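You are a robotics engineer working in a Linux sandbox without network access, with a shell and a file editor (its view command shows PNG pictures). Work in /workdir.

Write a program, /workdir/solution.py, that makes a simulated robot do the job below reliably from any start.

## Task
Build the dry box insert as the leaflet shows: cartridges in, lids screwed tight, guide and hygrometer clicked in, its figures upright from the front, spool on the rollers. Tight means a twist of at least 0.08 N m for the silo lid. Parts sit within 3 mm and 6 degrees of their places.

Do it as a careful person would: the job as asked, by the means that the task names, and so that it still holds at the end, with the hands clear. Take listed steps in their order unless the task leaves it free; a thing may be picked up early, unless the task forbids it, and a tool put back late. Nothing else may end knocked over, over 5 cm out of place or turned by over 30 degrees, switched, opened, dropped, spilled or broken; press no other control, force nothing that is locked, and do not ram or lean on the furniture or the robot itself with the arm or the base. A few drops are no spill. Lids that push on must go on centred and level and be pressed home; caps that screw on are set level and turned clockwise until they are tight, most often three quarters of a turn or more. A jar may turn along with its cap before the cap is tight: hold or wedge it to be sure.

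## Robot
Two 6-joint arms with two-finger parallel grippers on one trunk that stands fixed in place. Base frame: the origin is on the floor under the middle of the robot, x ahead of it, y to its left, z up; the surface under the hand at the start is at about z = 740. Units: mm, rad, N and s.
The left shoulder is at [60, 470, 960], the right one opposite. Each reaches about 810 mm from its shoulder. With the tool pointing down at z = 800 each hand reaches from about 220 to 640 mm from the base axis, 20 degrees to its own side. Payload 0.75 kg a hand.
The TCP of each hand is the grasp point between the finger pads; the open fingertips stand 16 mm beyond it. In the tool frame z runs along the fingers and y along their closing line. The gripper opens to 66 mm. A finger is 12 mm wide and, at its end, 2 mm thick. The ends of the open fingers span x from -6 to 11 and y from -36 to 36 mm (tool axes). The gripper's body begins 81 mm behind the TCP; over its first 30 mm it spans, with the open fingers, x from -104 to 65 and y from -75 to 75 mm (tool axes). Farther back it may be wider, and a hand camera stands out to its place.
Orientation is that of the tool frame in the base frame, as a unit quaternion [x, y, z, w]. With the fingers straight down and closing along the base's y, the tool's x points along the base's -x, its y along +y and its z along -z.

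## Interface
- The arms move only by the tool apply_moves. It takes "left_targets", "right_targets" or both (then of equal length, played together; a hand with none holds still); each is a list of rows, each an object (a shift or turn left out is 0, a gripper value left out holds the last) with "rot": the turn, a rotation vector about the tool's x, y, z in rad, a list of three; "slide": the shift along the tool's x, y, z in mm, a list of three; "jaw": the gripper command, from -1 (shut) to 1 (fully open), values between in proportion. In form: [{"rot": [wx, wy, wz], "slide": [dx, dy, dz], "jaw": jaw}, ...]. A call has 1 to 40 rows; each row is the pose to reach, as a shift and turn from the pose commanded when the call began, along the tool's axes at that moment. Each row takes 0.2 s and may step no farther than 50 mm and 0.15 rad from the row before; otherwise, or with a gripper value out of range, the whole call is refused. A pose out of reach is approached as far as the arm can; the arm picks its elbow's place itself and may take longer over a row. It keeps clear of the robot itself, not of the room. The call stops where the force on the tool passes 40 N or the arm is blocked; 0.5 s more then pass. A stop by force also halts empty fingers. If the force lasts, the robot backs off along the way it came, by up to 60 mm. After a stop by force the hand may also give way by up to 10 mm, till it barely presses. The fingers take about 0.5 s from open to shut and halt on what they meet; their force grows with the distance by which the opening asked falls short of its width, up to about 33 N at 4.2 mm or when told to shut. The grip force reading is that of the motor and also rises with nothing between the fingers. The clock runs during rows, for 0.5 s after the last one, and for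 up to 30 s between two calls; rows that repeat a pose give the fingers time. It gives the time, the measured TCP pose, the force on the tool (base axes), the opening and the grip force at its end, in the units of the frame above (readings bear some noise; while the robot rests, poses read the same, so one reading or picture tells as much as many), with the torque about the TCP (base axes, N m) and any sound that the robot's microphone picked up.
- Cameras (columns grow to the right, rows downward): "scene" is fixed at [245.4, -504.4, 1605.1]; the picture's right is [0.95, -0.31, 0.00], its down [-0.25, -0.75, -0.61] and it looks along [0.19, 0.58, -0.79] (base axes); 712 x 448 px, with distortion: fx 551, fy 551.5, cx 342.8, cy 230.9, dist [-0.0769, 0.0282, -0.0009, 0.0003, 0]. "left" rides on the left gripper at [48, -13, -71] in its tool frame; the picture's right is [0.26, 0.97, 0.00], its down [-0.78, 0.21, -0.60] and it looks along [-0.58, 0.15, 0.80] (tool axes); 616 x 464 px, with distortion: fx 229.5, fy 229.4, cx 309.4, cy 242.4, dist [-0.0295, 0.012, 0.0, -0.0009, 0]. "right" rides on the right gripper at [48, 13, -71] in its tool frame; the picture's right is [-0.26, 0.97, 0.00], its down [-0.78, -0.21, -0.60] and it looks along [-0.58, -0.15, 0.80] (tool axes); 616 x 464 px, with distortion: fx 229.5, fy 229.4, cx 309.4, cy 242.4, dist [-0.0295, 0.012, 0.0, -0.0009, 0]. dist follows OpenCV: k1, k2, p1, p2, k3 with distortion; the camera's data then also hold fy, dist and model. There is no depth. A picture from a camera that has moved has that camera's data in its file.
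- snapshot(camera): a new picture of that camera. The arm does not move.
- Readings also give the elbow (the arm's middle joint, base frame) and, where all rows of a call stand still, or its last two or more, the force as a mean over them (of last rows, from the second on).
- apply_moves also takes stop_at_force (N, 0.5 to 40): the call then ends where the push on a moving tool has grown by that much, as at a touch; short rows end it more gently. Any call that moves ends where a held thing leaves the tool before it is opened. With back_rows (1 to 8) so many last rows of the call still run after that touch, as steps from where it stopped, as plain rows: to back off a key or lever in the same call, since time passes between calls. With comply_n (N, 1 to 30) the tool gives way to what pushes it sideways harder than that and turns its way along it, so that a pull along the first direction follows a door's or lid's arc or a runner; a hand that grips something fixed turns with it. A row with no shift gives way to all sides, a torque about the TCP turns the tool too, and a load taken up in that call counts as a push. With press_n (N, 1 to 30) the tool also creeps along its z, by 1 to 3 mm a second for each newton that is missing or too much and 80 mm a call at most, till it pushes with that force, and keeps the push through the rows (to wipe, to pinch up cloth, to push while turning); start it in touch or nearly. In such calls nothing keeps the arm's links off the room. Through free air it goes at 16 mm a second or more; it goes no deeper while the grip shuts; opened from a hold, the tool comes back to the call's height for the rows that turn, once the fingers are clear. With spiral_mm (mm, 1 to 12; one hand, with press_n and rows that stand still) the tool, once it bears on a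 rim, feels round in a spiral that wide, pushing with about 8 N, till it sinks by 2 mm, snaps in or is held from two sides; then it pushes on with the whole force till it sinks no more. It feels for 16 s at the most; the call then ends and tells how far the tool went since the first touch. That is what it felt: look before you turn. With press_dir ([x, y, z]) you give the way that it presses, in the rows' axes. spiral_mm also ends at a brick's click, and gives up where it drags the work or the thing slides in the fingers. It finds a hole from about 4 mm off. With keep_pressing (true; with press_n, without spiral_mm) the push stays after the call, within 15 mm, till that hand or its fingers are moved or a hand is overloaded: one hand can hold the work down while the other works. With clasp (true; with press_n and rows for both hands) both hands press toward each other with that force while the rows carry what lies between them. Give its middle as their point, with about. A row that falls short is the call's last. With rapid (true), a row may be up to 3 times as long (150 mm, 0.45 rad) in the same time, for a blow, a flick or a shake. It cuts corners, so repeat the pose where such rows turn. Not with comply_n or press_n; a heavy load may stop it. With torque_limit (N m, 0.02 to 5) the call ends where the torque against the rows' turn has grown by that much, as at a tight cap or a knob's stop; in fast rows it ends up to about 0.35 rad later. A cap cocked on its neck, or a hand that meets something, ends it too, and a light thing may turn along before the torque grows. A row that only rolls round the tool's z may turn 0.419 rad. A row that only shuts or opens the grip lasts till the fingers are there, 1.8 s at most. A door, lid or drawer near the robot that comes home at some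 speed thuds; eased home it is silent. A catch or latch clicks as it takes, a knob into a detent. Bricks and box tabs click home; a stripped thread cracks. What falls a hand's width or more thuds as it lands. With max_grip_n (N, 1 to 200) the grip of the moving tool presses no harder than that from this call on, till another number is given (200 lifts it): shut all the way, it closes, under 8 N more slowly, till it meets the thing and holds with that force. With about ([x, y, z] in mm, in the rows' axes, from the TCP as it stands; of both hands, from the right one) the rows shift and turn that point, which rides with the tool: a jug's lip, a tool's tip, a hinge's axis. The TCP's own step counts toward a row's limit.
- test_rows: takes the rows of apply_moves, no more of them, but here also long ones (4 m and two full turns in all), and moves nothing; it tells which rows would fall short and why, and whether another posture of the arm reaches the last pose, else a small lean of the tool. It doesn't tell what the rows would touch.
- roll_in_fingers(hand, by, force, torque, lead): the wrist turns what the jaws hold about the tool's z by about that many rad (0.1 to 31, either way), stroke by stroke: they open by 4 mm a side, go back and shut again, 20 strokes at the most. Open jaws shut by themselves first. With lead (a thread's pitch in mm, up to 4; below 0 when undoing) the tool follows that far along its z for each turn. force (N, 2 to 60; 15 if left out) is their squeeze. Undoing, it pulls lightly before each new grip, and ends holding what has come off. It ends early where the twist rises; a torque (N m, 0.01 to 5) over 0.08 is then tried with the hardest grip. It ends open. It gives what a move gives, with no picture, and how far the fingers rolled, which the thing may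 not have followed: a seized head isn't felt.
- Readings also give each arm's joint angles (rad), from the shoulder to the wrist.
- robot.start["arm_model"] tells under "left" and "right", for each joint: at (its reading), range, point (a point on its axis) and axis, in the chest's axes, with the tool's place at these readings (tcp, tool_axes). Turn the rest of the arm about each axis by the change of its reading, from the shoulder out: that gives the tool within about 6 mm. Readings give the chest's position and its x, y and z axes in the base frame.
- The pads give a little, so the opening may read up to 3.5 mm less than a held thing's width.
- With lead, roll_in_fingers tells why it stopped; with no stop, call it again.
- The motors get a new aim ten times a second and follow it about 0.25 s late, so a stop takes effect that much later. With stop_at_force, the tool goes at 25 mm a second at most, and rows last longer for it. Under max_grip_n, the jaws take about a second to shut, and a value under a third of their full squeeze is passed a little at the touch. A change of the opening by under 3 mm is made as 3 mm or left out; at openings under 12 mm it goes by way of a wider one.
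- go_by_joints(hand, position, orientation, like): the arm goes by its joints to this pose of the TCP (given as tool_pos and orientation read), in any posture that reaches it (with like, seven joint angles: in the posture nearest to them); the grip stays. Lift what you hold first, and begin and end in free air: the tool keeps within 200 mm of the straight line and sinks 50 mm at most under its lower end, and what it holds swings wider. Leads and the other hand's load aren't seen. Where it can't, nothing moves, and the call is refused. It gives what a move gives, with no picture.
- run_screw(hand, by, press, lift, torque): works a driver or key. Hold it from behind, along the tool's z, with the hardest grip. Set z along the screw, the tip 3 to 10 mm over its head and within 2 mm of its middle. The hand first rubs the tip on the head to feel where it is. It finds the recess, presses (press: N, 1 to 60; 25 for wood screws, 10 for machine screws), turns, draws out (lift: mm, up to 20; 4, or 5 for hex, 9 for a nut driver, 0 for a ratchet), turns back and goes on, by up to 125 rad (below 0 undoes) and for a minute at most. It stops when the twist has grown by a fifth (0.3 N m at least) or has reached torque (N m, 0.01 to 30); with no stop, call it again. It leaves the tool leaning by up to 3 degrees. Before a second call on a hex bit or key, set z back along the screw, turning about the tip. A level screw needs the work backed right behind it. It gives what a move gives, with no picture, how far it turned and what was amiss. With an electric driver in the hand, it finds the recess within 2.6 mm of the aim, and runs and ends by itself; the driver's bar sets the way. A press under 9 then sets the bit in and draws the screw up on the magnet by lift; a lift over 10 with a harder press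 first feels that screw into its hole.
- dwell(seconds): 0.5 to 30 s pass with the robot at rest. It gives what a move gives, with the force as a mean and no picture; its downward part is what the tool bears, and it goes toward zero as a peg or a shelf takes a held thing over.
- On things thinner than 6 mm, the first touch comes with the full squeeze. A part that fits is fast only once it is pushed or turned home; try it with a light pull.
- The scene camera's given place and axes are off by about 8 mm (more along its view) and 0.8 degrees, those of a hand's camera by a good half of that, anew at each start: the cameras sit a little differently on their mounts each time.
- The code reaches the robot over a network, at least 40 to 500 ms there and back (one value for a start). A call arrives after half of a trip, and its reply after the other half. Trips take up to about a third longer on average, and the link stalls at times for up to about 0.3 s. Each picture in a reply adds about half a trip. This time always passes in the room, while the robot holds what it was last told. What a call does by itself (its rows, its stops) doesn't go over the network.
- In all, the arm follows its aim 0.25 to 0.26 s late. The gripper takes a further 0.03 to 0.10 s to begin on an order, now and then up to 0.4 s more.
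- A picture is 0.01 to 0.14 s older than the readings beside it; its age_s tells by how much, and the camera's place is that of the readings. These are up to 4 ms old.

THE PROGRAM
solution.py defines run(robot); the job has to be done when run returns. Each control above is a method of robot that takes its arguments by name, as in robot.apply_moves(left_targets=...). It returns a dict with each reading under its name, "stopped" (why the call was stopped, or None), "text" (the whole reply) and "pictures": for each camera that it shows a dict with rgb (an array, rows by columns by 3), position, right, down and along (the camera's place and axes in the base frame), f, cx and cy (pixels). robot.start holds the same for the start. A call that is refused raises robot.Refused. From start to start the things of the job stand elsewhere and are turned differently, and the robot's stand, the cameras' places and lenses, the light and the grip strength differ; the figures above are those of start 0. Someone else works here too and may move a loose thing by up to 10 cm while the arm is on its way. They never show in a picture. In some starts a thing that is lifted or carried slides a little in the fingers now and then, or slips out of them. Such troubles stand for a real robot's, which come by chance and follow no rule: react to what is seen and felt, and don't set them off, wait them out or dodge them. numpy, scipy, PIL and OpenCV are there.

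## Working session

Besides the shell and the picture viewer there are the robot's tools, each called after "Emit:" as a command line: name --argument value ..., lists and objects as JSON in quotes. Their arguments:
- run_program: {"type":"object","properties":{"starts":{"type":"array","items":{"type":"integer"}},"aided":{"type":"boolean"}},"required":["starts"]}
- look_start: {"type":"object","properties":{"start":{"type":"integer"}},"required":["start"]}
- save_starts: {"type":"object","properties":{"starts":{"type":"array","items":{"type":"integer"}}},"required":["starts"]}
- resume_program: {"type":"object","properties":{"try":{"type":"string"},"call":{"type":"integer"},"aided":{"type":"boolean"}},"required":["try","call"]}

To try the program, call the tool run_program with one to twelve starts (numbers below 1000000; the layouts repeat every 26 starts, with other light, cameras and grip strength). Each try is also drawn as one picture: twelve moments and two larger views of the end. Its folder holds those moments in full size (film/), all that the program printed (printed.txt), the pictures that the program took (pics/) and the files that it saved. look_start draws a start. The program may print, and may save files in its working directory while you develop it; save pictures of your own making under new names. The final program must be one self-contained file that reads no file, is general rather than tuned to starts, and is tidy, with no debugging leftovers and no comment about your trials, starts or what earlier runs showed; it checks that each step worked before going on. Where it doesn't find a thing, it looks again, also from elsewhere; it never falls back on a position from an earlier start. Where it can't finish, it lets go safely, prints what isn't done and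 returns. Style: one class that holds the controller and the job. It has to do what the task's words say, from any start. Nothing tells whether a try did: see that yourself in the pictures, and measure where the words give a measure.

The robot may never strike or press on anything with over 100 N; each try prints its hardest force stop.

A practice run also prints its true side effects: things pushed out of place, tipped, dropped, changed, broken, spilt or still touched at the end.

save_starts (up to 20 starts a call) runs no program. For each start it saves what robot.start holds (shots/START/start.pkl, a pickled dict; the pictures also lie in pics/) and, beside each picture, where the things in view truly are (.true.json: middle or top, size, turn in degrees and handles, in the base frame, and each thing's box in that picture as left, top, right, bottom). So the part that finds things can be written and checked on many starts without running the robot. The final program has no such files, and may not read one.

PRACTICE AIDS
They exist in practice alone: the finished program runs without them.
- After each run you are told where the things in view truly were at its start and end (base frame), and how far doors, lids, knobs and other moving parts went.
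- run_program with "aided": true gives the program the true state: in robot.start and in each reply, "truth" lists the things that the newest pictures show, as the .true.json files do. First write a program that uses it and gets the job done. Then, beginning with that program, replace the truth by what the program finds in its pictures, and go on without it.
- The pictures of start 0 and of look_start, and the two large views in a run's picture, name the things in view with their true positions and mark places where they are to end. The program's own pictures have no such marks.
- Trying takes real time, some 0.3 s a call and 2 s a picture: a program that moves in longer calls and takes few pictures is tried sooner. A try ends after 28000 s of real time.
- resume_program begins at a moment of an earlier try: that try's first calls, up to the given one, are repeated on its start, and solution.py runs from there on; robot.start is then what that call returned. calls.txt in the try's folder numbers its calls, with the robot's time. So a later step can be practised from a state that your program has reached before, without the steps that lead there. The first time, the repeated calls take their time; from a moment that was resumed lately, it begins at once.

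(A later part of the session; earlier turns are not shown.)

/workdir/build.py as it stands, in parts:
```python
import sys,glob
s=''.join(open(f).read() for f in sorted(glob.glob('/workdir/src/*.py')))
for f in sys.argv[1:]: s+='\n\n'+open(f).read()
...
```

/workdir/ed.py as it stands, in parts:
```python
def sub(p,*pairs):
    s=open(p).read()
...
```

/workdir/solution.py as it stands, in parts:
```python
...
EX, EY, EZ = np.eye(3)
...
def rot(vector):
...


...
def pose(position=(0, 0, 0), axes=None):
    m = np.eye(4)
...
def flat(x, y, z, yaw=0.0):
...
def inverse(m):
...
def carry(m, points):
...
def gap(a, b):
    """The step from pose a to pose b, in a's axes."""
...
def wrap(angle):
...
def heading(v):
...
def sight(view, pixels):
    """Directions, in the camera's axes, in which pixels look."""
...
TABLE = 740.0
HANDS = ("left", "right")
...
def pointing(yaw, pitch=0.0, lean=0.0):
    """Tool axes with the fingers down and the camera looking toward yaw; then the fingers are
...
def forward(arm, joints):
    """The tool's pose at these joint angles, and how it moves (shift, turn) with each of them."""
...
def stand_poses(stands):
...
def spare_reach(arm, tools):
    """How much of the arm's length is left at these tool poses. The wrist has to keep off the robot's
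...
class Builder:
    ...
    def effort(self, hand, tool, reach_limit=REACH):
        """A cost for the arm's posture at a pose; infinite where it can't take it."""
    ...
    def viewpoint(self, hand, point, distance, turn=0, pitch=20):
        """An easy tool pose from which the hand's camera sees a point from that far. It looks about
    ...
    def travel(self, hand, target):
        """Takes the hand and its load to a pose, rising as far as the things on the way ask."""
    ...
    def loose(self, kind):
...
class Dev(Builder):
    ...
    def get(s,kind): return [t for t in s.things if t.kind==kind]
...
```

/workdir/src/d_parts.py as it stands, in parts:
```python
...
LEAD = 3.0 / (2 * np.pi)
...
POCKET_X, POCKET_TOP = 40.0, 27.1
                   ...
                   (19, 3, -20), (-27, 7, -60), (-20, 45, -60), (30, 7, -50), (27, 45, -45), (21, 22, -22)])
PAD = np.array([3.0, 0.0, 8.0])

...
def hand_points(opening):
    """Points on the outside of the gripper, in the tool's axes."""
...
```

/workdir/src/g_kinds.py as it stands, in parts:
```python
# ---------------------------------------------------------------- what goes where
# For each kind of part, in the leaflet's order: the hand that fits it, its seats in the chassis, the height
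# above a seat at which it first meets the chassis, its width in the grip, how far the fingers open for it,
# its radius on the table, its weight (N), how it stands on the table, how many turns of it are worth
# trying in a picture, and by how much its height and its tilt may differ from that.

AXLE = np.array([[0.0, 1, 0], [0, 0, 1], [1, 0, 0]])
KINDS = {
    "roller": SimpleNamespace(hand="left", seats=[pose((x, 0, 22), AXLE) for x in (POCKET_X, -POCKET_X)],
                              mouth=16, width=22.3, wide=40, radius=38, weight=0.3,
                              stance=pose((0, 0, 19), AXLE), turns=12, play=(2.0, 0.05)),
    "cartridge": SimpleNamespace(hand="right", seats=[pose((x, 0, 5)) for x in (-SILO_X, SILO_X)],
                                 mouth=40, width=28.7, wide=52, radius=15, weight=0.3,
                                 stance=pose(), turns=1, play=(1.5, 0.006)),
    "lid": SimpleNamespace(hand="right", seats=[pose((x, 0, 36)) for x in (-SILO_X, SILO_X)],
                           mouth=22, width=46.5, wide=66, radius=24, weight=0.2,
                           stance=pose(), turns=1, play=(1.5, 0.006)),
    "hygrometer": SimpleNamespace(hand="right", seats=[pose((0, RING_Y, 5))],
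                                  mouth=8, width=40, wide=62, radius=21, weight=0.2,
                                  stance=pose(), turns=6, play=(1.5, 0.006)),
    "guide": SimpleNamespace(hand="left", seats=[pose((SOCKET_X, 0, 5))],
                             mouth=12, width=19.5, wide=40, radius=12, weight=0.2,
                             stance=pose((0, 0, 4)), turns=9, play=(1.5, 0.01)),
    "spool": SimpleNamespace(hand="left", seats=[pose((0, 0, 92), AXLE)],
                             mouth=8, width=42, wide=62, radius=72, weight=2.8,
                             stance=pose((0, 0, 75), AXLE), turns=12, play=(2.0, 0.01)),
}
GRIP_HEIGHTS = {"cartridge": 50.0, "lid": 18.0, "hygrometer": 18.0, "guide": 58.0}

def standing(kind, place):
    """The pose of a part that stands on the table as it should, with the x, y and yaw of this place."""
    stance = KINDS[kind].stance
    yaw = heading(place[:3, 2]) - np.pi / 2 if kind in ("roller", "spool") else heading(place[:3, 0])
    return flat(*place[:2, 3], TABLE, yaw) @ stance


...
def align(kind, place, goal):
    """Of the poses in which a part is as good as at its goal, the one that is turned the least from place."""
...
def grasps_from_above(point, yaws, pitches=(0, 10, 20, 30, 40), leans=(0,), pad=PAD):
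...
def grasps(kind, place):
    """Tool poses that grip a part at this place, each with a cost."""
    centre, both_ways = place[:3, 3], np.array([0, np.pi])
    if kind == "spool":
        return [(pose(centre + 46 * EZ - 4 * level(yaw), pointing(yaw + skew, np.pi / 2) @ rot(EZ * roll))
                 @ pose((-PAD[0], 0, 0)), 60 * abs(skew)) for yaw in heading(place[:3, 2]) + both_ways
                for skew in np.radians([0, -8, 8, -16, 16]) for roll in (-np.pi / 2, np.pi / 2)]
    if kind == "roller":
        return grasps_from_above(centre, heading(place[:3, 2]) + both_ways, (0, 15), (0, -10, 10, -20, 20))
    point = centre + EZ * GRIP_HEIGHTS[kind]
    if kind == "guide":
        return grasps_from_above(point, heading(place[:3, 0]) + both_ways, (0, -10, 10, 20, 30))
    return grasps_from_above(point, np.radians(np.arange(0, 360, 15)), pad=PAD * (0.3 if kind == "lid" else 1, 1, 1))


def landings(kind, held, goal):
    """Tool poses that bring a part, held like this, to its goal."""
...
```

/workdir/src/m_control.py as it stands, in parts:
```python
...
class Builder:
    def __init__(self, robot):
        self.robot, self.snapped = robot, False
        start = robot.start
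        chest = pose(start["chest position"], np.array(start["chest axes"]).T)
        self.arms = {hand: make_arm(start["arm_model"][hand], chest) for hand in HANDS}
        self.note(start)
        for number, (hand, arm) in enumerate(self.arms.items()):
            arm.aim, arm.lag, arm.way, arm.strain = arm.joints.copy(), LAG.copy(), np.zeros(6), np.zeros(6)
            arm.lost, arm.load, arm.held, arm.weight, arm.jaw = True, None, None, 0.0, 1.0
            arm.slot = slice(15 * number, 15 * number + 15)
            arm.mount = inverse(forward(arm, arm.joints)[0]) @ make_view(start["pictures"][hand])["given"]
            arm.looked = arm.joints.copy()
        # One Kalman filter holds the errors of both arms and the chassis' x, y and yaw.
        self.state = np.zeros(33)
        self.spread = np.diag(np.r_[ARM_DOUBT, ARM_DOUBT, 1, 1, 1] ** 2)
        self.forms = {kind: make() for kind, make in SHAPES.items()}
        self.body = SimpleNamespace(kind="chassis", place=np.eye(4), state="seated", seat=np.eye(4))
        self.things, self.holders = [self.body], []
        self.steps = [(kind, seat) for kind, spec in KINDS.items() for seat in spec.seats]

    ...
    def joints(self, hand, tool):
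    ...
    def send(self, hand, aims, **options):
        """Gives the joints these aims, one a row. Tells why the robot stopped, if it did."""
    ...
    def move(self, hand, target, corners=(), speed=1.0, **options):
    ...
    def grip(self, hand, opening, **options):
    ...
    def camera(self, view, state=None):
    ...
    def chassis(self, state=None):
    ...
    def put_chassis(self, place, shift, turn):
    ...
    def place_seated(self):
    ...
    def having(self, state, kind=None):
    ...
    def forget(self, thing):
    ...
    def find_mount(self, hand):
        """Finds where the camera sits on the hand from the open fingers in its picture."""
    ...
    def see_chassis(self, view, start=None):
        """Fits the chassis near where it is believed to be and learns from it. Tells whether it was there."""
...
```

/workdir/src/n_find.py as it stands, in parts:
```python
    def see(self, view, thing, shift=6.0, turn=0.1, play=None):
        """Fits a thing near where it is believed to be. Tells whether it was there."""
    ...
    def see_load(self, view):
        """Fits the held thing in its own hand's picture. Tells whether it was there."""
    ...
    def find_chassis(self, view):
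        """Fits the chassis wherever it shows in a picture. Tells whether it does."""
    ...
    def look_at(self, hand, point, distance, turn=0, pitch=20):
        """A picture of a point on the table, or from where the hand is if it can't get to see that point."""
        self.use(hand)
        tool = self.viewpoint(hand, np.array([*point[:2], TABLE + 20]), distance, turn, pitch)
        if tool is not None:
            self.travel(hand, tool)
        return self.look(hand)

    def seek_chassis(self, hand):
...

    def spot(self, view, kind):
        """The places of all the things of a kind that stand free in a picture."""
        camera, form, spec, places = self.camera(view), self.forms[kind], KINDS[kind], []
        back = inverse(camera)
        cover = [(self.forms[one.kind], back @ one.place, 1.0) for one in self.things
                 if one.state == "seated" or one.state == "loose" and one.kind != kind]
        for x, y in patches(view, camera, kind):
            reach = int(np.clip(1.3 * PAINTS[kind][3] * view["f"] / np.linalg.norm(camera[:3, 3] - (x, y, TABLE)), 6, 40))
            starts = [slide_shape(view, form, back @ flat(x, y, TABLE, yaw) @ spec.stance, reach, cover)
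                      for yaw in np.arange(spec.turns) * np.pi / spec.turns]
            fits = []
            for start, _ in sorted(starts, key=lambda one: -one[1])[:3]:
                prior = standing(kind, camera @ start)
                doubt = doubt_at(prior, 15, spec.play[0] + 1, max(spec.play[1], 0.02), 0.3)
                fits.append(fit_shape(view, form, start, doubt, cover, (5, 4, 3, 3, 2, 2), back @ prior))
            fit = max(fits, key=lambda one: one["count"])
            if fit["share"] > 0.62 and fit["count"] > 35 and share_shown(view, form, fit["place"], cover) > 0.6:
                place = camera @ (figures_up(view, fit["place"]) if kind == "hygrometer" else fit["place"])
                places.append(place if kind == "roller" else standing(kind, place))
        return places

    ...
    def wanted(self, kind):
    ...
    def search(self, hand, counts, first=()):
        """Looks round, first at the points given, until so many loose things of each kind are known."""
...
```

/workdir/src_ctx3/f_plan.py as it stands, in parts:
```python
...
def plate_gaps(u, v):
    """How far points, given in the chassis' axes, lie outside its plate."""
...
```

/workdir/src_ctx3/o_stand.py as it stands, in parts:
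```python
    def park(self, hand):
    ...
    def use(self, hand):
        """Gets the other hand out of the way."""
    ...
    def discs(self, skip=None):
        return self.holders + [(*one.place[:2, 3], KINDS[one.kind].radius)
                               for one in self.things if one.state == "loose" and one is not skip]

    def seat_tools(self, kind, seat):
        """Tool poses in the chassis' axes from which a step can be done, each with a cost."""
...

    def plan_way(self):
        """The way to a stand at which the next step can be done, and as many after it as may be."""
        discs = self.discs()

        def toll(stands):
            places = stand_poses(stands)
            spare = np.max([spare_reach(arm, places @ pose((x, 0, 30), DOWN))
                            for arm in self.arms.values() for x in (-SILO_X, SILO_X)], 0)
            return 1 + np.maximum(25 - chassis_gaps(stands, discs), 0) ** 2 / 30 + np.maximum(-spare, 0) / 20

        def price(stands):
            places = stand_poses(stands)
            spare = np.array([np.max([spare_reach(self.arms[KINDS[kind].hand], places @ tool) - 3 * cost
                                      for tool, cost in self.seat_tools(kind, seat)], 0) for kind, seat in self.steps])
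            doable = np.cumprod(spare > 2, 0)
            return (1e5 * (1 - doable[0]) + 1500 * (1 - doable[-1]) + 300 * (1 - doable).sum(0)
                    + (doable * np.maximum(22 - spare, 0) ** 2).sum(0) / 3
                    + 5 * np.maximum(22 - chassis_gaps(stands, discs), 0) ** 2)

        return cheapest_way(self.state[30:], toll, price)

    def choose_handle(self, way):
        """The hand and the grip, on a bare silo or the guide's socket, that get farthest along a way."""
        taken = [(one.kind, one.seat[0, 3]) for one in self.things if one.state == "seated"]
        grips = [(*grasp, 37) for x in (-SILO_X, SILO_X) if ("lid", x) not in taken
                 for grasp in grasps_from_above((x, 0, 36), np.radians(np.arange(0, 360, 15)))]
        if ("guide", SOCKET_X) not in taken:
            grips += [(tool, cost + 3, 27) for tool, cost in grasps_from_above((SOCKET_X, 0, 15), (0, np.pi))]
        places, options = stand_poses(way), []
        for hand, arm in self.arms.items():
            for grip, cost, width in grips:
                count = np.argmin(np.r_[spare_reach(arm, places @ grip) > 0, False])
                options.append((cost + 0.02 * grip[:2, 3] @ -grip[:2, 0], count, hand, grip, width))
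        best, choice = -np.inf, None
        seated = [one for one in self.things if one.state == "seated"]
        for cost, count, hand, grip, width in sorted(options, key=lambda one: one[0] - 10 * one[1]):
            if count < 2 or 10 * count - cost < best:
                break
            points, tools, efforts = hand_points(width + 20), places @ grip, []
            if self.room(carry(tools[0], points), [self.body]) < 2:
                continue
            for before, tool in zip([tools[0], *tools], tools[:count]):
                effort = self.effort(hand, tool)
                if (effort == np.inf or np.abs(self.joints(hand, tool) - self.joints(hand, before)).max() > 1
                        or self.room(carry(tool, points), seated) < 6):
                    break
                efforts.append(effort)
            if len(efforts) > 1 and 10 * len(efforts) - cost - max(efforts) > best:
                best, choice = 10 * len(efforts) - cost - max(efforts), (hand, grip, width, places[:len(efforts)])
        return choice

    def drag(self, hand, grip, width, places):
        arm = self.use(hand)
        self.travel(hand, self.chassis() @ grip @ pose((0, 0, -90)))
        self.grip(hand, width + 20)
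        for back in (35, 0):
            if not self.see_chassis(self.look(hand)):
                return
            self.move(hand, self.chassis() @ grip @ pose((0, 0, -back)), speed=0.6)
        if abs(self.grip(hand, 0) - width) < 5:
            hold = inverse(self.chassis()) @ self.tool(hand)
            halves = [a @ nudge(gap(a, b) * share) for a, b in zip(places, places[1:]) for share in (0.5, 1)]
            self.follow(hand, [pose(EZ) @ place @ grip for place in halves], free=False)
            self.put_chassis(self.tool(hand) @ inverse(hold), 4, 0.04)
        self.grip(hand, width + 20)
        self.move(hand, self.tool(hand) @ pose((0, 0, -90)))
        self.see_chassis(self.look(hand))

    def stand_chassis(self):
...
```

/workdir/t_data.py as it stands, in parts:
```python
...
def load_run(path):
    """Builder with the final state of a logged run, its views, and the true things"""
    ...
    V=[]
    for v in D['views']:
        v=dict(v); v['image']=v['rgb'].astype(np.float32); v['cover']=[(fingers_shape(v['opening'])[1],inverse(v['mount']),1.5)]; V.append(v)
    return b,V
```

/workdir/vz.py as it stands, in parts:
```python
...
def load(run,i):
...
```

```bash
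cd /workdir && python3 - <<'E'
from ed import sub
sub('src/g_kinds.py',('stance=pose((0, 0, 19), AXLE), turns','stance=pose((0, 0, 15), AXLE), perch=4.5, turns'),
('stance=pose((0, 0, 4)), turns','stance=pose(), perch=4, turns'),('stance=pose((0, 0, 75), AXLE), turns','stance=pose((0, 0, 70), AXLE), perch=5, turns'),
('stance=pose(), turns','stance=pose(), perch=0, turns'),
('''how it stands on the table, how many turns of it are worth
# trying in a picture, and by how much its height and its tilt may differ from that.''','''how it stands on the table, how much higher in its holder,
# how many turns of it are worth trying in a picture, and how far its height and tilt may differ.'''),
('''    stance = KINDS[kind].stance
    yaw =''','''    yaw ='''),('flat(*place[:2, 3], TABLE, yaw) @ stance','flat(*place[:2, 3], TABLE + KINDS[kind].perch, yaw) @ KINDS[kind].stance'),
('"""The pose of a part that stands on the table as it should, with','"""The pose of a part that stands on the table or in its holder, with'))
sub('src/n_find.py',('back @ flat(x, y, TABLE, yaw) @ spec.stance','back @ flat(x, y, TABLE + spec.perch, yaw) @ spec.stance'))
sub('src/o_stand.py',('''        if kind == "spool":
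            spool = self.loose("spool")[0]
            grasp = self.choose_grasp("left", spool)
            if grasp is not None:
                return [(tool, 0) for tool in landings(kind, inverse(grasp) @ spool.place, seat)]
''','''        for spool in self.having("loose", "spool") if kind == "spool" else ():
            grasp = self.choose_grasp("left", spool)[1]
            if grasp is not None:
                return [(tool, 0) for tool in landings(kind, inverse(grasp) @ spool.place, seat)]
'''),
('''        return self.holders + [(*one.place[:2, 3], KINDS[one.kind].radius)
                               for one in self.things if one.state == "loose" and one is not skip]
''','''        return self.holders + [(*one.place[:2, 3], KINDS[one.kind].radius) for one in self.having("loose") if one is not skip]
'''),
('''    def plan_way(self):''','''    def spare(self, kind, seat, places):
        """How much reach is left for a step, with the chassis at each of these places."""
        arm = self.arms[KINDS[kind].hand]
        return np.max([spare_reach(arm, places @ tool) - 3 * cost for tool, cost in self.seat_tools(kind, seat)], 0)

    def plan_way(self):'''),
('''            places = stand_poses(stands)
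            spare = np.array([np.max([spare_reach(self.arms[KINDS[kind].hand], places @ tool) - 3 * cost
                                      for tool, cost in self.seat_tools(kind, seat)], 0) for kind, seat in self.steps])
''','''            places = stand_poses(stands)
            spare = np.array([self.spare(kind, seat, places) for kind, seat in self.steps])
'''),
('''on a bare silo or the guide's socket, that get farthest along a way."""
        taken = [(one.kind, one.seat[0, 3]) for one in self.things if one.state == "seated"]
''','''on a bare silo, the guide's socket or a roller's pocket, that get farthest along a way."""
        seated = self.having("seated")
        taken = [(one.kind, one.seat[0, 3]) for one in seated]
'''),
('''        places, options = stand_poses(way), []
''','''        grips += [(tool, cost + 6, 32) for x in (-POCKET_X, POCKET_X) for y in (-36, 36)
                  for tool, cost in grasps_from_above((x, y, 22), (np.pi / 2, -np.pi / 2))]
        places, options = stand_poses(way), []
'''),
('''        seated = [one for one in self.things if one.state == "seated"]
''',''),
('''        arm = self.use(hand)
        self.travel(hand, self.chassis() @ grip''','''        self.use(hand)
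        self.travel(hand, self.chassis() @ grip'''),
('''            if not self.see_chassis(self.look(hand)):
                return
''','''            believed = self.chassis()
            self.check_chassis(hand)
            if np.linalg.norm(((self.chassis() - believed) @ grip)[:3, 3]) > 20:
                return
'''),
('''        self.move(hand, self.tool(hand) @ pose((0, 0, -90)))
        self.see_chassis(self.look(hand))
''','''        self.move(hand, self.tool(hand) @ pose((0, 0, -90)))
        self.check_chassis(hand)
'''))
sub('src/n_find.py',('''    def spot(self''','''    def check_chassis(self, hand):
        """Looks at the chassis from where the hand is, or else from elsewhere. Tells whether the hand could stay."""
        view = self.look(hand)
        if self.arms[hand].load:
            self.see_load(view)
        if self.find_chassis(view):
            return True
        self.seek_chassis(hand)
        return False

    def spot(self'''))
sub('src/o_stand.py',('''            self.check_chassis(hand)
            if np.linalg.norm(((self''','''            if not self.check_chassis(hand) or np.linalg.norm(((self'''))
E
cat > src/p_pick.py <<'E'

    # ------------------------------------------------------------ taking and setting down

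    def choose_landing(self, hand, thing, held, goals):
        """The cost and the pose of the easiest tool pose that brings a held thing to one of these goals."""
        options, points = [(np.inf, None)], hand_points(KINDS[thing.kind].width + 10)
        for tool in [tool for goal in goals for tool in landings(thing.kind, held, goal)]:
            cost = self.effort(hand, tool) + 0.03 * (self.chassis() - tool)[:3, 3] @ tool[:3, 0]
            if cost < min(one[0] for one in options):
                room = self.room(carry(tool, points), [thing])
                options.append((cost + 0.3 * max(6 - room, 0) ** 2 if room > -2 else np.inf, tool))
        return min(options, key=lambda one: one[0])

    def choose_grasp(self, hand, thing, goal=None):
        """The cost and the pose of the easiest grasp on a thing; with a goal, of one in which it can be taken there."""
        best, points = (np.inf, None), hand_points(KINDS[thing.kind].wide)
        options = [(cost + self.effort(hand, tool), tool) for tool, cost in grasps(thing.kind, thing.place)
                   if goal is None or thing.kind != "lid" or tool[2, 2] < -0.999]
        for cost, tool in sorted(options, key=lambda one: one[0]):
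            if cost - 5 >= best[0]:
                break
            room = self.room(np.vstack([carry(tool @ pose((0, 0, -back)), points) for back in (0, 15, 40)]), [thing])
            cost += 0.15 * max(12 - room, 0) ** 2 if room > 0 else np.inf
            if goal is not None and cost - 5 < best[0]:
                cost += self.choose_landing(hand, thing, inverse(tool) @ thing.place, [goal])[0]
            if cost < best[0]:
                best = cost, tool
        return best

    def over(self, hand, kind, held, goal):
        """The tool pose nearest to the present one at which a part, held like this, is at its goal."""
        return align(kind, self.tool(hand) @ held, goal) @ inverse(held)

    def pick(self, hand, thing, grasp):
        """Looks again on the way to a grasp, grips and lifts. Tells whether the thing came along."""
        arm, spec, held = self.use(hand), KINDS[thing.kind], inverse(grasp) @ thing.place
        self.travel(hand, grasp @ pose((0, 0, -85)))
        self.grip(hand, spec.wide)
        for back in (40, 0):
            if not self.see(self.look(hand), thing):
                return self.lose(hand, thing)
            planned, grasp = grasp, self.over(hand, thing.kind, held, thing.place)
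            if np.linalg.norm(gap(planned, grasp) * (1, 1, 1, 60, 60, 60)) > 20:
                return False
            self.move(hand, grasp @ pose((0, 0, -back)), speed=0.6)
        self.see(self.look(hand), thing, 2.0, 0.03)
        if abs(self.grip(hand, 0) - spec.width) > 5:
            self.grip(hand, spec.wide)
            self.move(hand, self.tool(hand) @ pose((0, 0, -85)))
            return False
        arm.load, arm.held, arm.weight, thing.state = thing, inverse(self.tool(hand)) @ thing.place, spec.weight, "held"
        arm.held[1, 3] = held[1, 3]
        self.move(hand, pose(30 * EZ) @ self.tool(hand), speed=0.6)
        return True

    def lose(self, hand, thing):
        """A thing isn't where it was believed to be: looks for it, first round there."""
        self.forget(thing)
        self.search(hand, {thing.kind: self.wanted(thing.kind)}, [thing.place[:3, 3]])
        return False

    def take(self, kind, seat):
        """Gets a part of this kind into its hand, held so that it can go to its seat.
        One that can't be gripped so where it stands is first brought nearer."""
        hand = KINDS[kind].hand
        for _ in range(8):
            self.search(hand, {kind: 1})
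            for taker, goal in ((hand, self.chassis() @ seat), (hand, None), (HANDS[hand == "left"], None)):
                options = [(*self.choose_grasp(taker, one, goal), one) for one in self.having("loose", kind)]
                _, grasp, thing = min(options, key=lambda one: one[0], default=(np.inf, None, None))
                if grasp is not None:
                    break
            else:
                self.things = [one for one in self.things if one.kind != kind or one.state != "loose"]
                raise RuntimeError(f"no {kind} is to be had")
            if self.pick(taker, thing, grasp):
                if goal is not None:
                    return
                self.set_down(taker)
        raise RuntimeError(f"the {kind} doesn't come into the fingers")

    def let_go(self, hand):
        arm = self.arms[hand]
        thing = arm.load
        thing.place, thing.state = self.tool(hand) @ arm.held, "loose"
        arm.load, arm.weight = None, 0.0
        self.grip(hand, KINDS[thing.kind].width + 14)
        away = -self.tool(hand)[:3, 2] if thing.kind == "spool" else EZ
        self.move(hand, pose(70 * away) @ self.tool(hand), speed=0.7)
        return thing

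    def free_spots(self, hand, thing):
        """Spots on the table, the best first, which this hand reaches and where a thing can be taken from straight above."""
        spots = np.mgrid[260:640:15.0, -600:600:15.0, TABLE:TABLE + 1].reshape(3, -1).T
        gaps = np.min([np.hypot(*(spots[:, :2] - (x, y)).T) - radius for x, y, radius in self.discs(thing)]
                      + [plate_gaps(*carry(inverse(self.chassis()), spots)[:, :2].T)], 0) - KINDS[thing.kind].radius
        cost = np.linalg.norm(spots - thing.place[:3, 3], axis=1) + 10 * np.maximum(55 - gaps, 0)
        for one, reach in ((KINDS[thing.kind].hand, 565), (hand, 690)):
            cost += 30 * np.maximum(np.hypot(*(spots - self.arms[one].points[1])[:, :2].T) - reach, 0)
        return spots[np.argsort(cost)[:60]]

    def set_down(self, hand):
        arm = self.arms[hand]
        kind = arm.load.kind
        yaws = np.radians(np.arange(0, 360, 15)) if KINDS[kind].turns > 1 else (0,)
        for spot in self.free_spots(hand, arm.load):
            tool = self.choose_landing(hand, arm.load, arm.held, [flat(*spot, yaw) @ KINDS[kind].stance for yaw in yaws])[1]
            if tool is not None:
                goal = flat(*spot, 0) @ pose((0, 0, KINDS[kind].stance[2, 3]), (tool @ arm.held)[:3, :3])
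                self.travel(hand, pose(25 * EZ) @ tool)
                self.see_load(self.look(hand))
                self.move(hand, self.over(hand, kind, arm.held, pose(-EZ) @ goal), speed=0.5, push=5.0)
                thing = self.let_go(hand)
                thing.place = pose(-KINDS[kind].perch * EZ) @ standing(kind, thing.place)
                return
        raise RuntimeError(f"there is no room to set the {kind} down")
E
cat > src/q_fit.py <<'E'

    # ------------------------------------------------------------ putting the parts in

    def height(self, hand, seat):
        """How high the held thing is over its seat."""
        return (self.tool(hand) @ self.arms[hand].held - self.chassis() @ seat)[2, 3]

    def lower(self, hand, seat, height, **options):
        """Takes the held thing to a height over its seat. Tells whether it got there."""
        arm = self.arms[hand]
        goal = pose(height * EZ) @ self.chassis() @ seat
        self.move(hand, self.over(hand, arm.load.kind, arm.held, goal), speed=0.5, free=False, **options)
        return self.height(hand, seat) < height + 4.5

    def landing(self, hand, seat):
        arm = self.arms[hand]
        tool = self.choose_landing(hand, arm.load, arm.held, [self.chassis() @ seat])[1]
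        if tool is None:
            raise RuntimeError(f"the {arm.load.kind} can't reach its seat as it is held")
        return tool

    def hover(self, hand, seat):
        """Brings the held thing just over the mouth of its seat, by sight."""
        arm = self.arms[hand]
        mouth = KINDS[arm.load.kind].mouth
        for _ in range(4):
            self.travel(hand, pose((mouth + 35) * EZ) @ self.landing(hand, seat))
            for height in (mouth + 8, None):
                if not self.check_chassis(hand):
                    break
                goal = self.over(hand, arm.load.kind, arm.held, self.chassis() @ seat)
                if np.linalg.norm(gap(goal, self.tool(hand))[3:]) > 0.15 or np.linalg.norm((goal - self.tool(hand))[:2, 3]) > 20:
                    break
                if height is None:
                    return
                self.move(hand, pose(height * EZ) @ goal, speed=0.5)
        raise RuntimeError(f"the {arm.load.kind} can't be brought over its seat")

    def insert(self, hand, seat):
        """Puts the held thing into its seat and lets go of it."""
        kind = self.arms[hand].load.kind
        spec = KINDS[kind]
        for _ in range(3):
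            self.hover(hand, seat)
            if self.lower(hand, seat, spec.mouth - 7) and self.lower(hand, seat, spec.unfast, push=3.0):
                if kind == "guide":
                    self.click(hand)
                return self.let_go(hand)
            self.lower(hand, seat, spec.mouth + 20)
            self.put_chassis(self.chassis(), 5, 0.04)
        raise RuntimeError(f"the {kind} doesn't go into its seat")

    def lay_spool(self, hand, seat):
        """Lowers the spool onto the rollers while the other hand's camera watches from the side."""
        arm, watcher = self.arms[hand], HANDS[hand == "left"]
        spool = arm.load
        self.travel(hand, pose(30 * EZ) @ self.landing(hand, seat))
        self.see_load(self.look(hand))
        self.watch_spool(watcher)
        for height in (12, 4, -1):
            view = self.look(watcher)
            spool.place, spool.state = self.tool(hand) @ arm.held, "loose"
            seen = self.find_chassis(view) and self.see(view, spool, play=(4, 0.03))
            spool.state = "held"
            if not seen:
                raise RuntimeError("the spool and the chassis don't show together")
            arm.held = inverse(self.tool(hand)) @ spool.place
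            self.lower(hand, seat, height, push=4.0 * (height < 0))
        return self.let_go(hand)

    def watch_spool(self, hand):
        middle = carry(self.chassis(), (0, 0, 60))
        turn = wrap(2 * (self.state[32] + 2.5 - heading(middle - self.arms[hand].points[1]))) / 2
        tool = self.viewpoint(hand, middle, 290, np.degrees(turn))
        if tool is not None:
            self.travel(hand, tool)

    def sits(self, hand, thing, seat, height):
        """Looks whether a thing is in its seat, and at most this high over it. If it isn't, it is known as loose."""
        self.put_chassis(self.chassis(), 6, 0.06)
        for turn in (None, 0, 50, -50):
            view = self.look(hand) if turn is None else self.look_at(hand, carry(self.chassis(), seat[:3, 3]), 260, turn, 30)
            thing.state, thing.seat = "seated", seat
            self.place_seated()
            if not self.find_chassis(view):
                self.seek_chassis(hand)
                continue
            goal = pose(height / 2 * EZ) @ self.chassis() @ seat
            thing.state, thing.place = "loose", goal
            if self.see(view, thing, 3, 0.1, (3, 0.04)):
                off = gap(align(thing.kind, thing.place, goal), thing.place)
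                if (np.linalg.norm((thing.place - goal)[:2, 3]) < 4 and (thing.place - goal)[2, 3] < height / 2 + 4
                        and np.linalg.norm(off[3:]) < 0.09):
                    thing.state = "seated"
                    self.place_seated()
                    return True
        thing.state = "loose"
        return False

    # ------------------------------------------------------------ making them fast

    def click(self, hand):
        """Presses harder and harder until something snaps in."""
        for force in (14, 18, 22, 26, 30):
            if not self.snapped:
                self.send(hand, [self.arms[hand].aim] * 6, press_n=force)

    def tamp(self, hand, thing):
        """Pushes a seated thing home with the tips of the shut fingers."""
        top = carry(thing.place, (0, 0, self.forms[thing.kind]["edges"][:, 2].max() + 3))
        options = grasps_from_above(top, np.radians(np.arange(0, 360, 15)), (0, 10, 20), pad=np.array([3.5, 0, 16]))
        tool = min(options, key=lambda one: one[1] + self.effort(hand, one[0]) + np.abs(gap(self.tool(hand), one[0])[5]))[0]
        self.travel(hand, pose(40 * EZ) @ tool)
        self.grip(hand, 0)
        self.move(hand, tool, speed=0.5)
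        self.click(hand)
        self.move(hand, pose(70 * EZ) @ self.tool(hand))
        self.grip(hand, 66)
        if not self.snapped:
            raise RuntimeError(f"the {thing.kind} hasn't clicked in")

    def twist(self, hand):
        """The torque with which what the hand grips resists being turned clockwise."""
        arm = self.arms[hand]
        return -np.dot(self.reply[hand + "_wrist_torque"], forward(arm, arm.joints)[0][:3, 2])

    def wound_back(self, hand, point):
        """The tool pose that grips a lid at this point with a whole stroke of the wrist ahead."""
        yaw = heading(point - self.arms[hand].points[1])
        roll = self.joints(hand, pose(point, pointing(yaw)))[5]
        return pose(point, pointing(yaw + roll + STROKE / 2)) @ pose(-LID_PAD)

    def tighten(self, hand):
        """Turns on in small steps, pressing the chassis to the table. Tells whether the lid is tight."""
        start, hardest = self.tool(hand), 0.0
        for angle in np.arange(0, 0.25, 0.02):
            self.follow(hand, [start @ flat(0, 0, 0, angle)], push=14.0, free=False)
            hardest = max(hardest, self.twist(hand))
            if hardest > 3 * TIGHT:
                break
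        return hardest > 2 * TIGHT

    def screw(self, hand, lid):
        """Turns a lid that lies on its silo clockwise, stroke by stroke, until it is tight."""
        arm, spec, turned, tight = self.arms[hand], KINDS["lid"], 0.0, False
        self.travel(hand, self.wound_back(hand, carry(lid.place, (0, 0, 70))))
        self.grip(hand, spec.wide)
        if not self.check_chassis(hand):
            raise RuntimeError("the chassis has shifted")
        point = carry(lid.place, (0, 0, GRIP_HEIGHTS["lid"] + spec.unfast))
        for _ in range(7):
            start = self.wound_back(hand, point - EZ * min(LEAD * turned, spec.unfast))
            self.move(hand, start, speed=0.8, free=False)
            if abs(self.grip(hand, 0) - spec.width) > 5:
                break
            first, resisted = arm.joints[5], True
            while resisted and not tight and arm.joints[5] < STROKE / 2 - 0.3:
                before = arm.joints[5]
                angles = np.arange(before - first + 0.06, STROKE, 0.06)
                resisted = self.follow(hand, [start @ flat(0, 0, LEAD * angle, angle) for angle in angles],
                                       push=6.0, free=False, torque_limit=0.1)
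                tight = bool(resisted) and self.tighten(hand)
                resisted = resisted and arm.joints[5] > before + 0.1
            turned += arm.joints[5] - first
            self.grip(hand, spec.width + 14)
            if tight:
                break
        self.move(hand, pose(70 * EZ) @ self.tool(hand), speed=0.7)
        if not tight:
            raise RuntimeError("the lid doesn't get tight")
E
cat > src/r_job.py <<'E'

    # ------------------------------------------------------------ the job

    def get_ready(self):
        """Learns the errors of both arms and their cameras from the chassis, and finds the parts."""
        for hand, side in zip(HANDS, (1, -1)):
            self.use(hand)
            self.park(hand)
            self.grip(hand, 66)
            for turn in (0, 30, -30):
                if self.find_mount(hand):
                    break
                self.look_at(hand, (400, 480 * side), 330, turn, 0)
            self.seek_chassis(hand)
            for view in ((310, 0, 0), (300, -45, 20), (300, 45, 20), (320, 0, 40)):
                self.find_chassis(self.look_at(hand, self.state[30:32], *view))
            self.search(hand, {kind: self.wanted(kind) for kind, spec in KINDS.items() if spec.hand == hand},
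                        [(x, y * side) for x, y in LOOKOUTS[:2]])
        self.holders = [(*one.place[:2, 3], 48) for one in self.having("loose") if KINDS[one.kind].perch]
        self.stand_chassis()
        self.ready = True

    def recover(self):
        """Frees the hands after a setback."""
        for hand, arm in self.arms.items():
            thing = arm.load
            if thing and arm.opening < KINDS[thing.kind].width - 8:
                thing.place, arm.load, arm.weight = self.tool(hand) @ arm.held, None, 0.0
                self.forget(thing)
            if not arm.load:
                self.grip(hand, max(arm.opening + 14, 40))
            self.move(hand, pose(max(900 - self.tool(hand)[2, 3], 0) * EZ) @ self.tool(hand), speed=0.6)
            if arm.load:
                self.set_down(hand)
            elif thing:
                self.lose(hand, thing)

    def build(self, kind, seat, again):
        """One step of the leaflet. A step that is begun again goes on from what the seat already holds."""
        spec = KINDS[kind]
        hand, watcher = spec.hand, "right" if kind == "spool" else spec.hand
        thing = SimpleNamespace(kind=kind, place=self.chassis() @ seat, state="loose")
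        if again:
            self.things = [one for one in self.things
                           if one.kind != kind or np.linalg.norm((one.place - thing.place)[:2, 3]) > 20] + [thing]
            self.seek_chassis(watcher)
        if not (again and self.sits(watcher, thing, seat, spec.unfast)):
            self.forget(thing)
            if again:
                self.search(hand, {kind: self.wanted(kind)}, [thing.place[:3, 3]])
            if self.spare(kind, seat, self.chassis()) < 0:
                self.stand_chassis()
            self.take(kind, seat)
            self.snapped = False
            thing = self.lay_spool(hand, seat) if kind == "spool" else self.insert(hand, seat)
            if not self.sits(watcher, thing, seat, spec.unfast):
                raise RuntimeError(f"the {kind} isn't in its seat")
        if kind == "lid" or kind in ("hygrometer", "guide") and not self.snapped:
            if self.spare(kind, seat, self.chassis()) < -5:
                self.stand_chassis()
            self.use(hand)
            (self.screw if kind == "lid" else self.tamp)(hand, thing)
            if not self.sits(hand, thing, seat, 0):
                raise RuntimeError(f"the {kind} isn't home")

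    def work(self):
        setbacks = 0
        while self.steps and setbacks < 5:
            try:
                if setbacks:
                    self.recover()
                if not self.ready:
                    self.get_ready()
                self.build(*self.steps[0], again=setbacks > 0)
                self.steps, setbacks = self.steps[1:], 0
            except (RuntimeError, self.robot.Refused) as trouble:
                print(f"Setback: {trouble}.")
                setbacks += 1
        try:
            if setbacks:
                self.recover()
            for hand in HANDS:
                self.park(hand)
        except (RuntimeError, self.robot.Refused) as trouble:
            print(f"The hands are not clear: {trouble}.")
        print("Not done: " + ", ".join(kind for kind, _ in self.steps) + "." if self.steps else "The insert is built.")


def run(robot):
    Builder(robot).work()
E
python3 - <<'E'
import sys; sys.path.insert(0,'/workdir')
from ed import sub
sub('/workdir/src/g_kinds.py',('mouth=16,','mouth=16, unfast=0,'),('mouth=40,','mouth=40, unfast=0,'),('mouth=22,','mouth=22, unfast=4.5,'),
('mouth=8, width=40','mouth=8, unfast=1, width=40'),('mouth=12,','mouth=12, unfast=3,'),('mouth=8, width=42','mouth=8, unfast=0, width=42'),
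('''the height
# above a seat at which it first meets the chassis, its width''','''the heights
# above a seat at which it first meets the chassis and at which it rests until it is made fast, its width'''),
('pad=PAD * (0.3 if kind == "lid" else 1, 1, 1))','pad=LID_PAD if kind == "lid" else PAD)'),
('GRIP_HEIGHTS = {','TIGHT, STROKE = 0.08, 5.2\nGRIP_HEIGHTS = {'))
sub('/workdir/src/d_parts.py',('PAD = np.array([3.0, 0.0, 8.0])','PAD, LID_PAD = np.array([[3.0, 0.0, 8.0], [0.9, 0.0, 8.0]])'))
sub('/workdir/src/m_control.py',('self.robot, self.snapped = robot, False','self.robot, self.ready, self.snapped = robot, False, False'))
E
cat > x/trace.py <<'E'
# dev harness: traces the real Builder; truth is only written to the trace, never used for control
import pickle, time, traceback
np.set_printoptions(precision=1,suppress=True,linewidth=220)
DEG=np.array([1,1,1,57.3,57.3,57.3]); R=np.radians; OUT=[]; FITS=[]; VIEWS=[]; MOVES=[]; DEPTH=[0]; TRUTH={}
NAMES={'insert chassis':'chassis','spool roller':'roller','desiccant cartridge':'cartridge','sample spool':'spool','silo lid':'lid','hygrometer':'hygrometer','filament guide':'guide'}
def true_things(truth):
    out=[]
    for t in truth:
        k=NAMES.get(t['name']); c=np.array(t['centre']); Y=rot(EZ*R(t['yaw']))
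        if k=='chassis': P=pose(np.r_[c[:2],740]+Y@[18.5,27,0],Y)
        elif k=='roller': P=pose(c,Y@rot(EY*np.pi/2))
        elif k=='spool': P=pose(c,Y@rot(EX*np.pi/2))
        elif k: P=pose((*c[:2],t['foot_top_z'][0]),Y)
        else: continue
        out.append((k,P,t))
    return out
def log(*a): OUT.append(' '*DEPTH[0]+' '.join(str(x) for x in a))
def short(x):
    if isinstance(x,np.ndarray): return str(np.round(x[:3,3])) if x.shape==(4,4) else str(x) if x.size<7 else '..'
    if isinstance(x,SimpleNamespace): return '%s@%s'%(x.kind,short(x.place)) if hasattr(x,'kind') else 'arm'
    if isinstance(x,dict): return 'v%d'%x['no'] if 'no' in x else str(x)
    if isinstance(x,(list,tuple)): return '('+' '.join(short(y) for y in x[:4])+')'
    if isinstance(x,float): return '%.2f'%x
    return str(x)
_fit=fit_shape
def fit_shape(*a,**k):
    f=_fit(*a,**k); FITS.append(f); return f
class Tap:
    def __init__(s,robot): s.r=robot; s.start=robot.start; s.Refused=robot.Refused; s.calls=0
    def __getattr__(s,name):
        def call(**k):
            rep=getattr(s.r,name)(**k); s.calls+=1
            if name=='snapshot': TRUTH['now']=true_things(rep.get('truth',[]))
            else:
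                said=' | '.join(l for l in rep['text'].splitlines() if not l.startswith(('left_','right_','chest','clock','left joints','right joints')))
                if said.strip(): log('SAID',said[:170])
            return rep
        return call
def rel(kind):
    tr=TRUTH.get('now',[]); C=[P for k,P,t in tr if k=='chassis']; out=''
    for k,P,t in tr:
        if k==kind and C and np.linalg.norm((P-C[0])[:2,3])<175: Q=inverse(C[0])@P; out+=' TRUE%s y%.0f t%d'%(Q[:3,3],np.degrees(heading(Q[:3,0 if k not in('roller','spool') else 2])),t['tilt'])
    return out
class Dev(Builder):
    def look(s,hand):
        v=super().look(hand); v['no']=len(VIEWS); a=s.arms[hand]
        VIEWS.append(dict(jpg=cv2.imencode('.jpg',v['image'],[1,95])[1],cam=s.camera(v),mount=a.mount,opening=a.opening,chassis=s.chassis(),things=[(t.kind,t.place,t.state) for t in s.things],held=a.load and (a.load.kind,a.held),truth=[t for k,P,t in TRUTH['now']],**{k:v[k] for k in v if k not in('image','cover')})); return v
    def follow(s,hand,tools,*a,**o):
        st=super().follow(hand,tools,*a,**o); e=(s.tool(hand)-tools[-1])[:3,3]; A=s.arms[hand]
        MOVES.append(dict(hand=hand,call=s.robot.calls,err=e,joints=A.joints,aim=A.aim,kw=o,force=s.reply[hand+'_ft_force'],tool=s.tool(hand)))
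        if np.linalg.norm(e)>7: log('FAR',hand,e,'at',short(tools[-1]))
        return st
def trace(name,extra=None,head=False):
    f=getattr(Dev,name)
    def g(s,*a,**k):
        n=len(FITS); args=' '.join(short(x) for x in a); before=s.chassis()
        if head: log('%s %s  #%d t%.0f'%(name.upper(),args,s.robot.calls,s.reply['clock'])); DEPTH[0]+=1
        try: r=f(s,*a,**k)
        finally: DEPTH[0]-=head
        if not head or extra or r is not None:
            best=max(FITS[n:],key=lambda f:f['count'],default=None)
            log(name,'' if head else args,'->',short(r),'%.2f/%d'%(best['share'],best['count']) if best and not head else '',extra(s,a,r,before) if extra else '')
        return r
    setattr(Dev,name,g)
F_=lambda s,h:'F%s'%np.round(s.reply.get(h+'_mean force',s.reply[h+'_ft_force']))
def seen(s,a,r,b):
    t=a[1]; T=[(np.linalg.norm((P-t.place)[:3,3]),u) for k,P,u in TRUTH['now'] if k==t.kind]; d,u=min(T,key=lambda o:o[0],default=(0,None))
    return (short(inverse(s.chassis())@t.place) if np.linalg.norm((t.place-s.chassis())[:2,3])<160 else '')+('' if r or not u else ' TRUTH %s tilt %d'%(u['centre'],u['tilt']))
trace('see_chassis',lambda s,a,r,b:(gap(b,s.chassis())*DEG)[[0,1,5]]); trace('see',seen); trace('find_mount')
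trace('see_load',lambda s,a,r,b:'%s tilt %.1f'%(s.arms[a[0]['hand']].held[:3,3],np.degrees(np.arcsin(s.arms[a[0]['hand']].held[0,2]))))
trace('survey',lambda s,a,r,b:' '.join(short(t) for t in s.having('loose')))
trace('lower',lambda s,a,r,b:'%s %s'%((s.tool(a[0])@s.arms[a[0]].held-s.chassis()@a[1])[:3,3],F_(s,a[0])))
trace('twist'); trace('click',lambda s,a,r,b:'%s %s'%(s.snapped,F_(s,a[0])))
trace('tighten',lambda s,a,r,b:'roll %.2f %s'%(s.arms[a[0]].joints[5],F_(s,a[0])),True)
trace('pick',lambda s,a,r,b:'open %.1f pitch %.0f'%(s.arms[a[0]].opening,np.degrees(np.arccos(np.clip(-a[2][2,2],-1,1)))),True)
trace('sits',lambda s,a,r,b:rel(a[1].kind),True); trace('drag',lambda s,a,r,b:s.state[30:]*[1,1,57.3],True)
for n in('build','get_ready','recover','set_down','screw','tamp','hover','lose','seek_chassis','stand_chassis','lay_spool'): trace(n,None,True)
_print=print
def print(*a): log('PRINT',*a); _print(*a)
def finish(b):
    if 'truth' in b.robot.start:
        seenk={}
        for c in('scene','left','right'):
            b.robot.snapshot(camera=c)
            for k,P,t in TRUTH['now']: seenk[k,tuple(t['centre'])]=(k,P,t)
        TRUTH['now']=list(seenk.values())
        for k in KINDS: log('END',k,rel(k))
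    open('trace.txt','w').write('\n'.join(OUT)+'\n'); pickle.dump(dict(views=VIEWS,moves=MOVES,state=b.state,arms=b.arms),open('log.pkl','wb'))
def run(robot):
    b=Dev(Tap(robot))
    try: b.work()
    except Exception: log(traceback.format_exc()); _print(traceback.format_exc()[-600:])
    finally: finish(b)
E
python3 - <<'E'
import sys; sys.path.insert(0,'/workdir')
from ed import sub
sub('/workdir/vv.py',("v['image']=v['rgb'].astype(np.float32)","v['image']=(v['rgb'] if 'rgb' in v else cv2.imdecode(v['jpg'],1)).astype(np.float32)"))
sub('/workdir/vz.py',("v['image']=v['rgb'].astype(np.float32)","v['image']=(v['rgb'] if 'rgb' in v else cv2.imdecode(v['jpg'],1)).astype(np.float32)"))
sub('/workdir/t_data.py',("v['image']=v['rgb'].astype(np.float32)","v['image']=(v['rgb'] if 'rgb' in v else cv2.imdecode(v['jpg'],1)).astype(np.float32)"))
sub('/workdir/x/trace.py',("cv2.imencode('.jpg',v['image'],[1,95])","cv2.imencode('.jpg',np.clip(v['image']+.5,0,255).astype(np.uint8),[1,97,cv2.IMWRITE_JPEG_SAMPLING_FACTOR,cv2.IMWRITE_JPEG_SAMPLING_FACTOR_444])"))
E
python3 -c "import cv2; print(cv2.IMWRITE_JPEG_SAMPLING_FACTOR)"; python3 build.py x/trace.py; python3 -m pyflakes solution.py 2>/dev/null | head
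```

```text
7
1756 lines
```

Emit:
run_program --starts '[27]' --aided true

```text
start 27: the program ran to its end; ended at 639 s after 370 calls; force stops 0; side effects: none; picture: runs/018_start27/film.png
truly, at the start (base frame, mm): insert chassis middle [468.0, -37.0, 762.0], turned 22.0 degrees; spool roller middle [516.0, 236.0, 760.0], turned 26.0 degrees; spool roller middle [540.0, 186.0, 760.0], turned 26.0 degrees; desiccant cartridge middle [500.0, -205.0, 767.0], turned -91.0 degrees; desiccant cartridge middle [525.0, -304.0, 767.0], turned -123.0 degrees; sample spool middle [673.0, 336.0, 815.0], turned -94.0 degrees; silo lid middle [561.0, -199.0, 754.0], turned 100.0 degrees; silo lid middle [600.0, -334.0, 754.0], turned 61.0 degrees; hygrometer middle [715.0, -229.0, 750.0], turned -83.0 degrees; filament guide middle [494.0, 283.0, 785.0], turned -64.0 degrees; roller rest middle [519.0, 230.0, 750.0], turned -64.0 degrees
truly, at the end (base frame, mm): insert chassis middle [358.0, -22.0, 762.0], turned -41.0 degrees; spool roller middle [359.0, 12.0, 762.0], turned -131.0 degrees; spool roller middle [421.0, -40.0, 762.0], turned -131.0 degrees; sample spool middle [390.0, -14.0, 832.0], turned 139.0 degrees; silo lid middle [465.0, -78.0, 790.0], turned 8.0 degrees; silo lid middle [315.0, 51.0, 790.0], turned -155.0 degrees; hygrometer middle [346.0, -65.0, 755.0], turned -38.0 degrees; roller rest middle [517.0, 232.0, 750.0], turned -64.0 degrees
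Setback: the guide doesn't go into its seat.
The insert is built.
```

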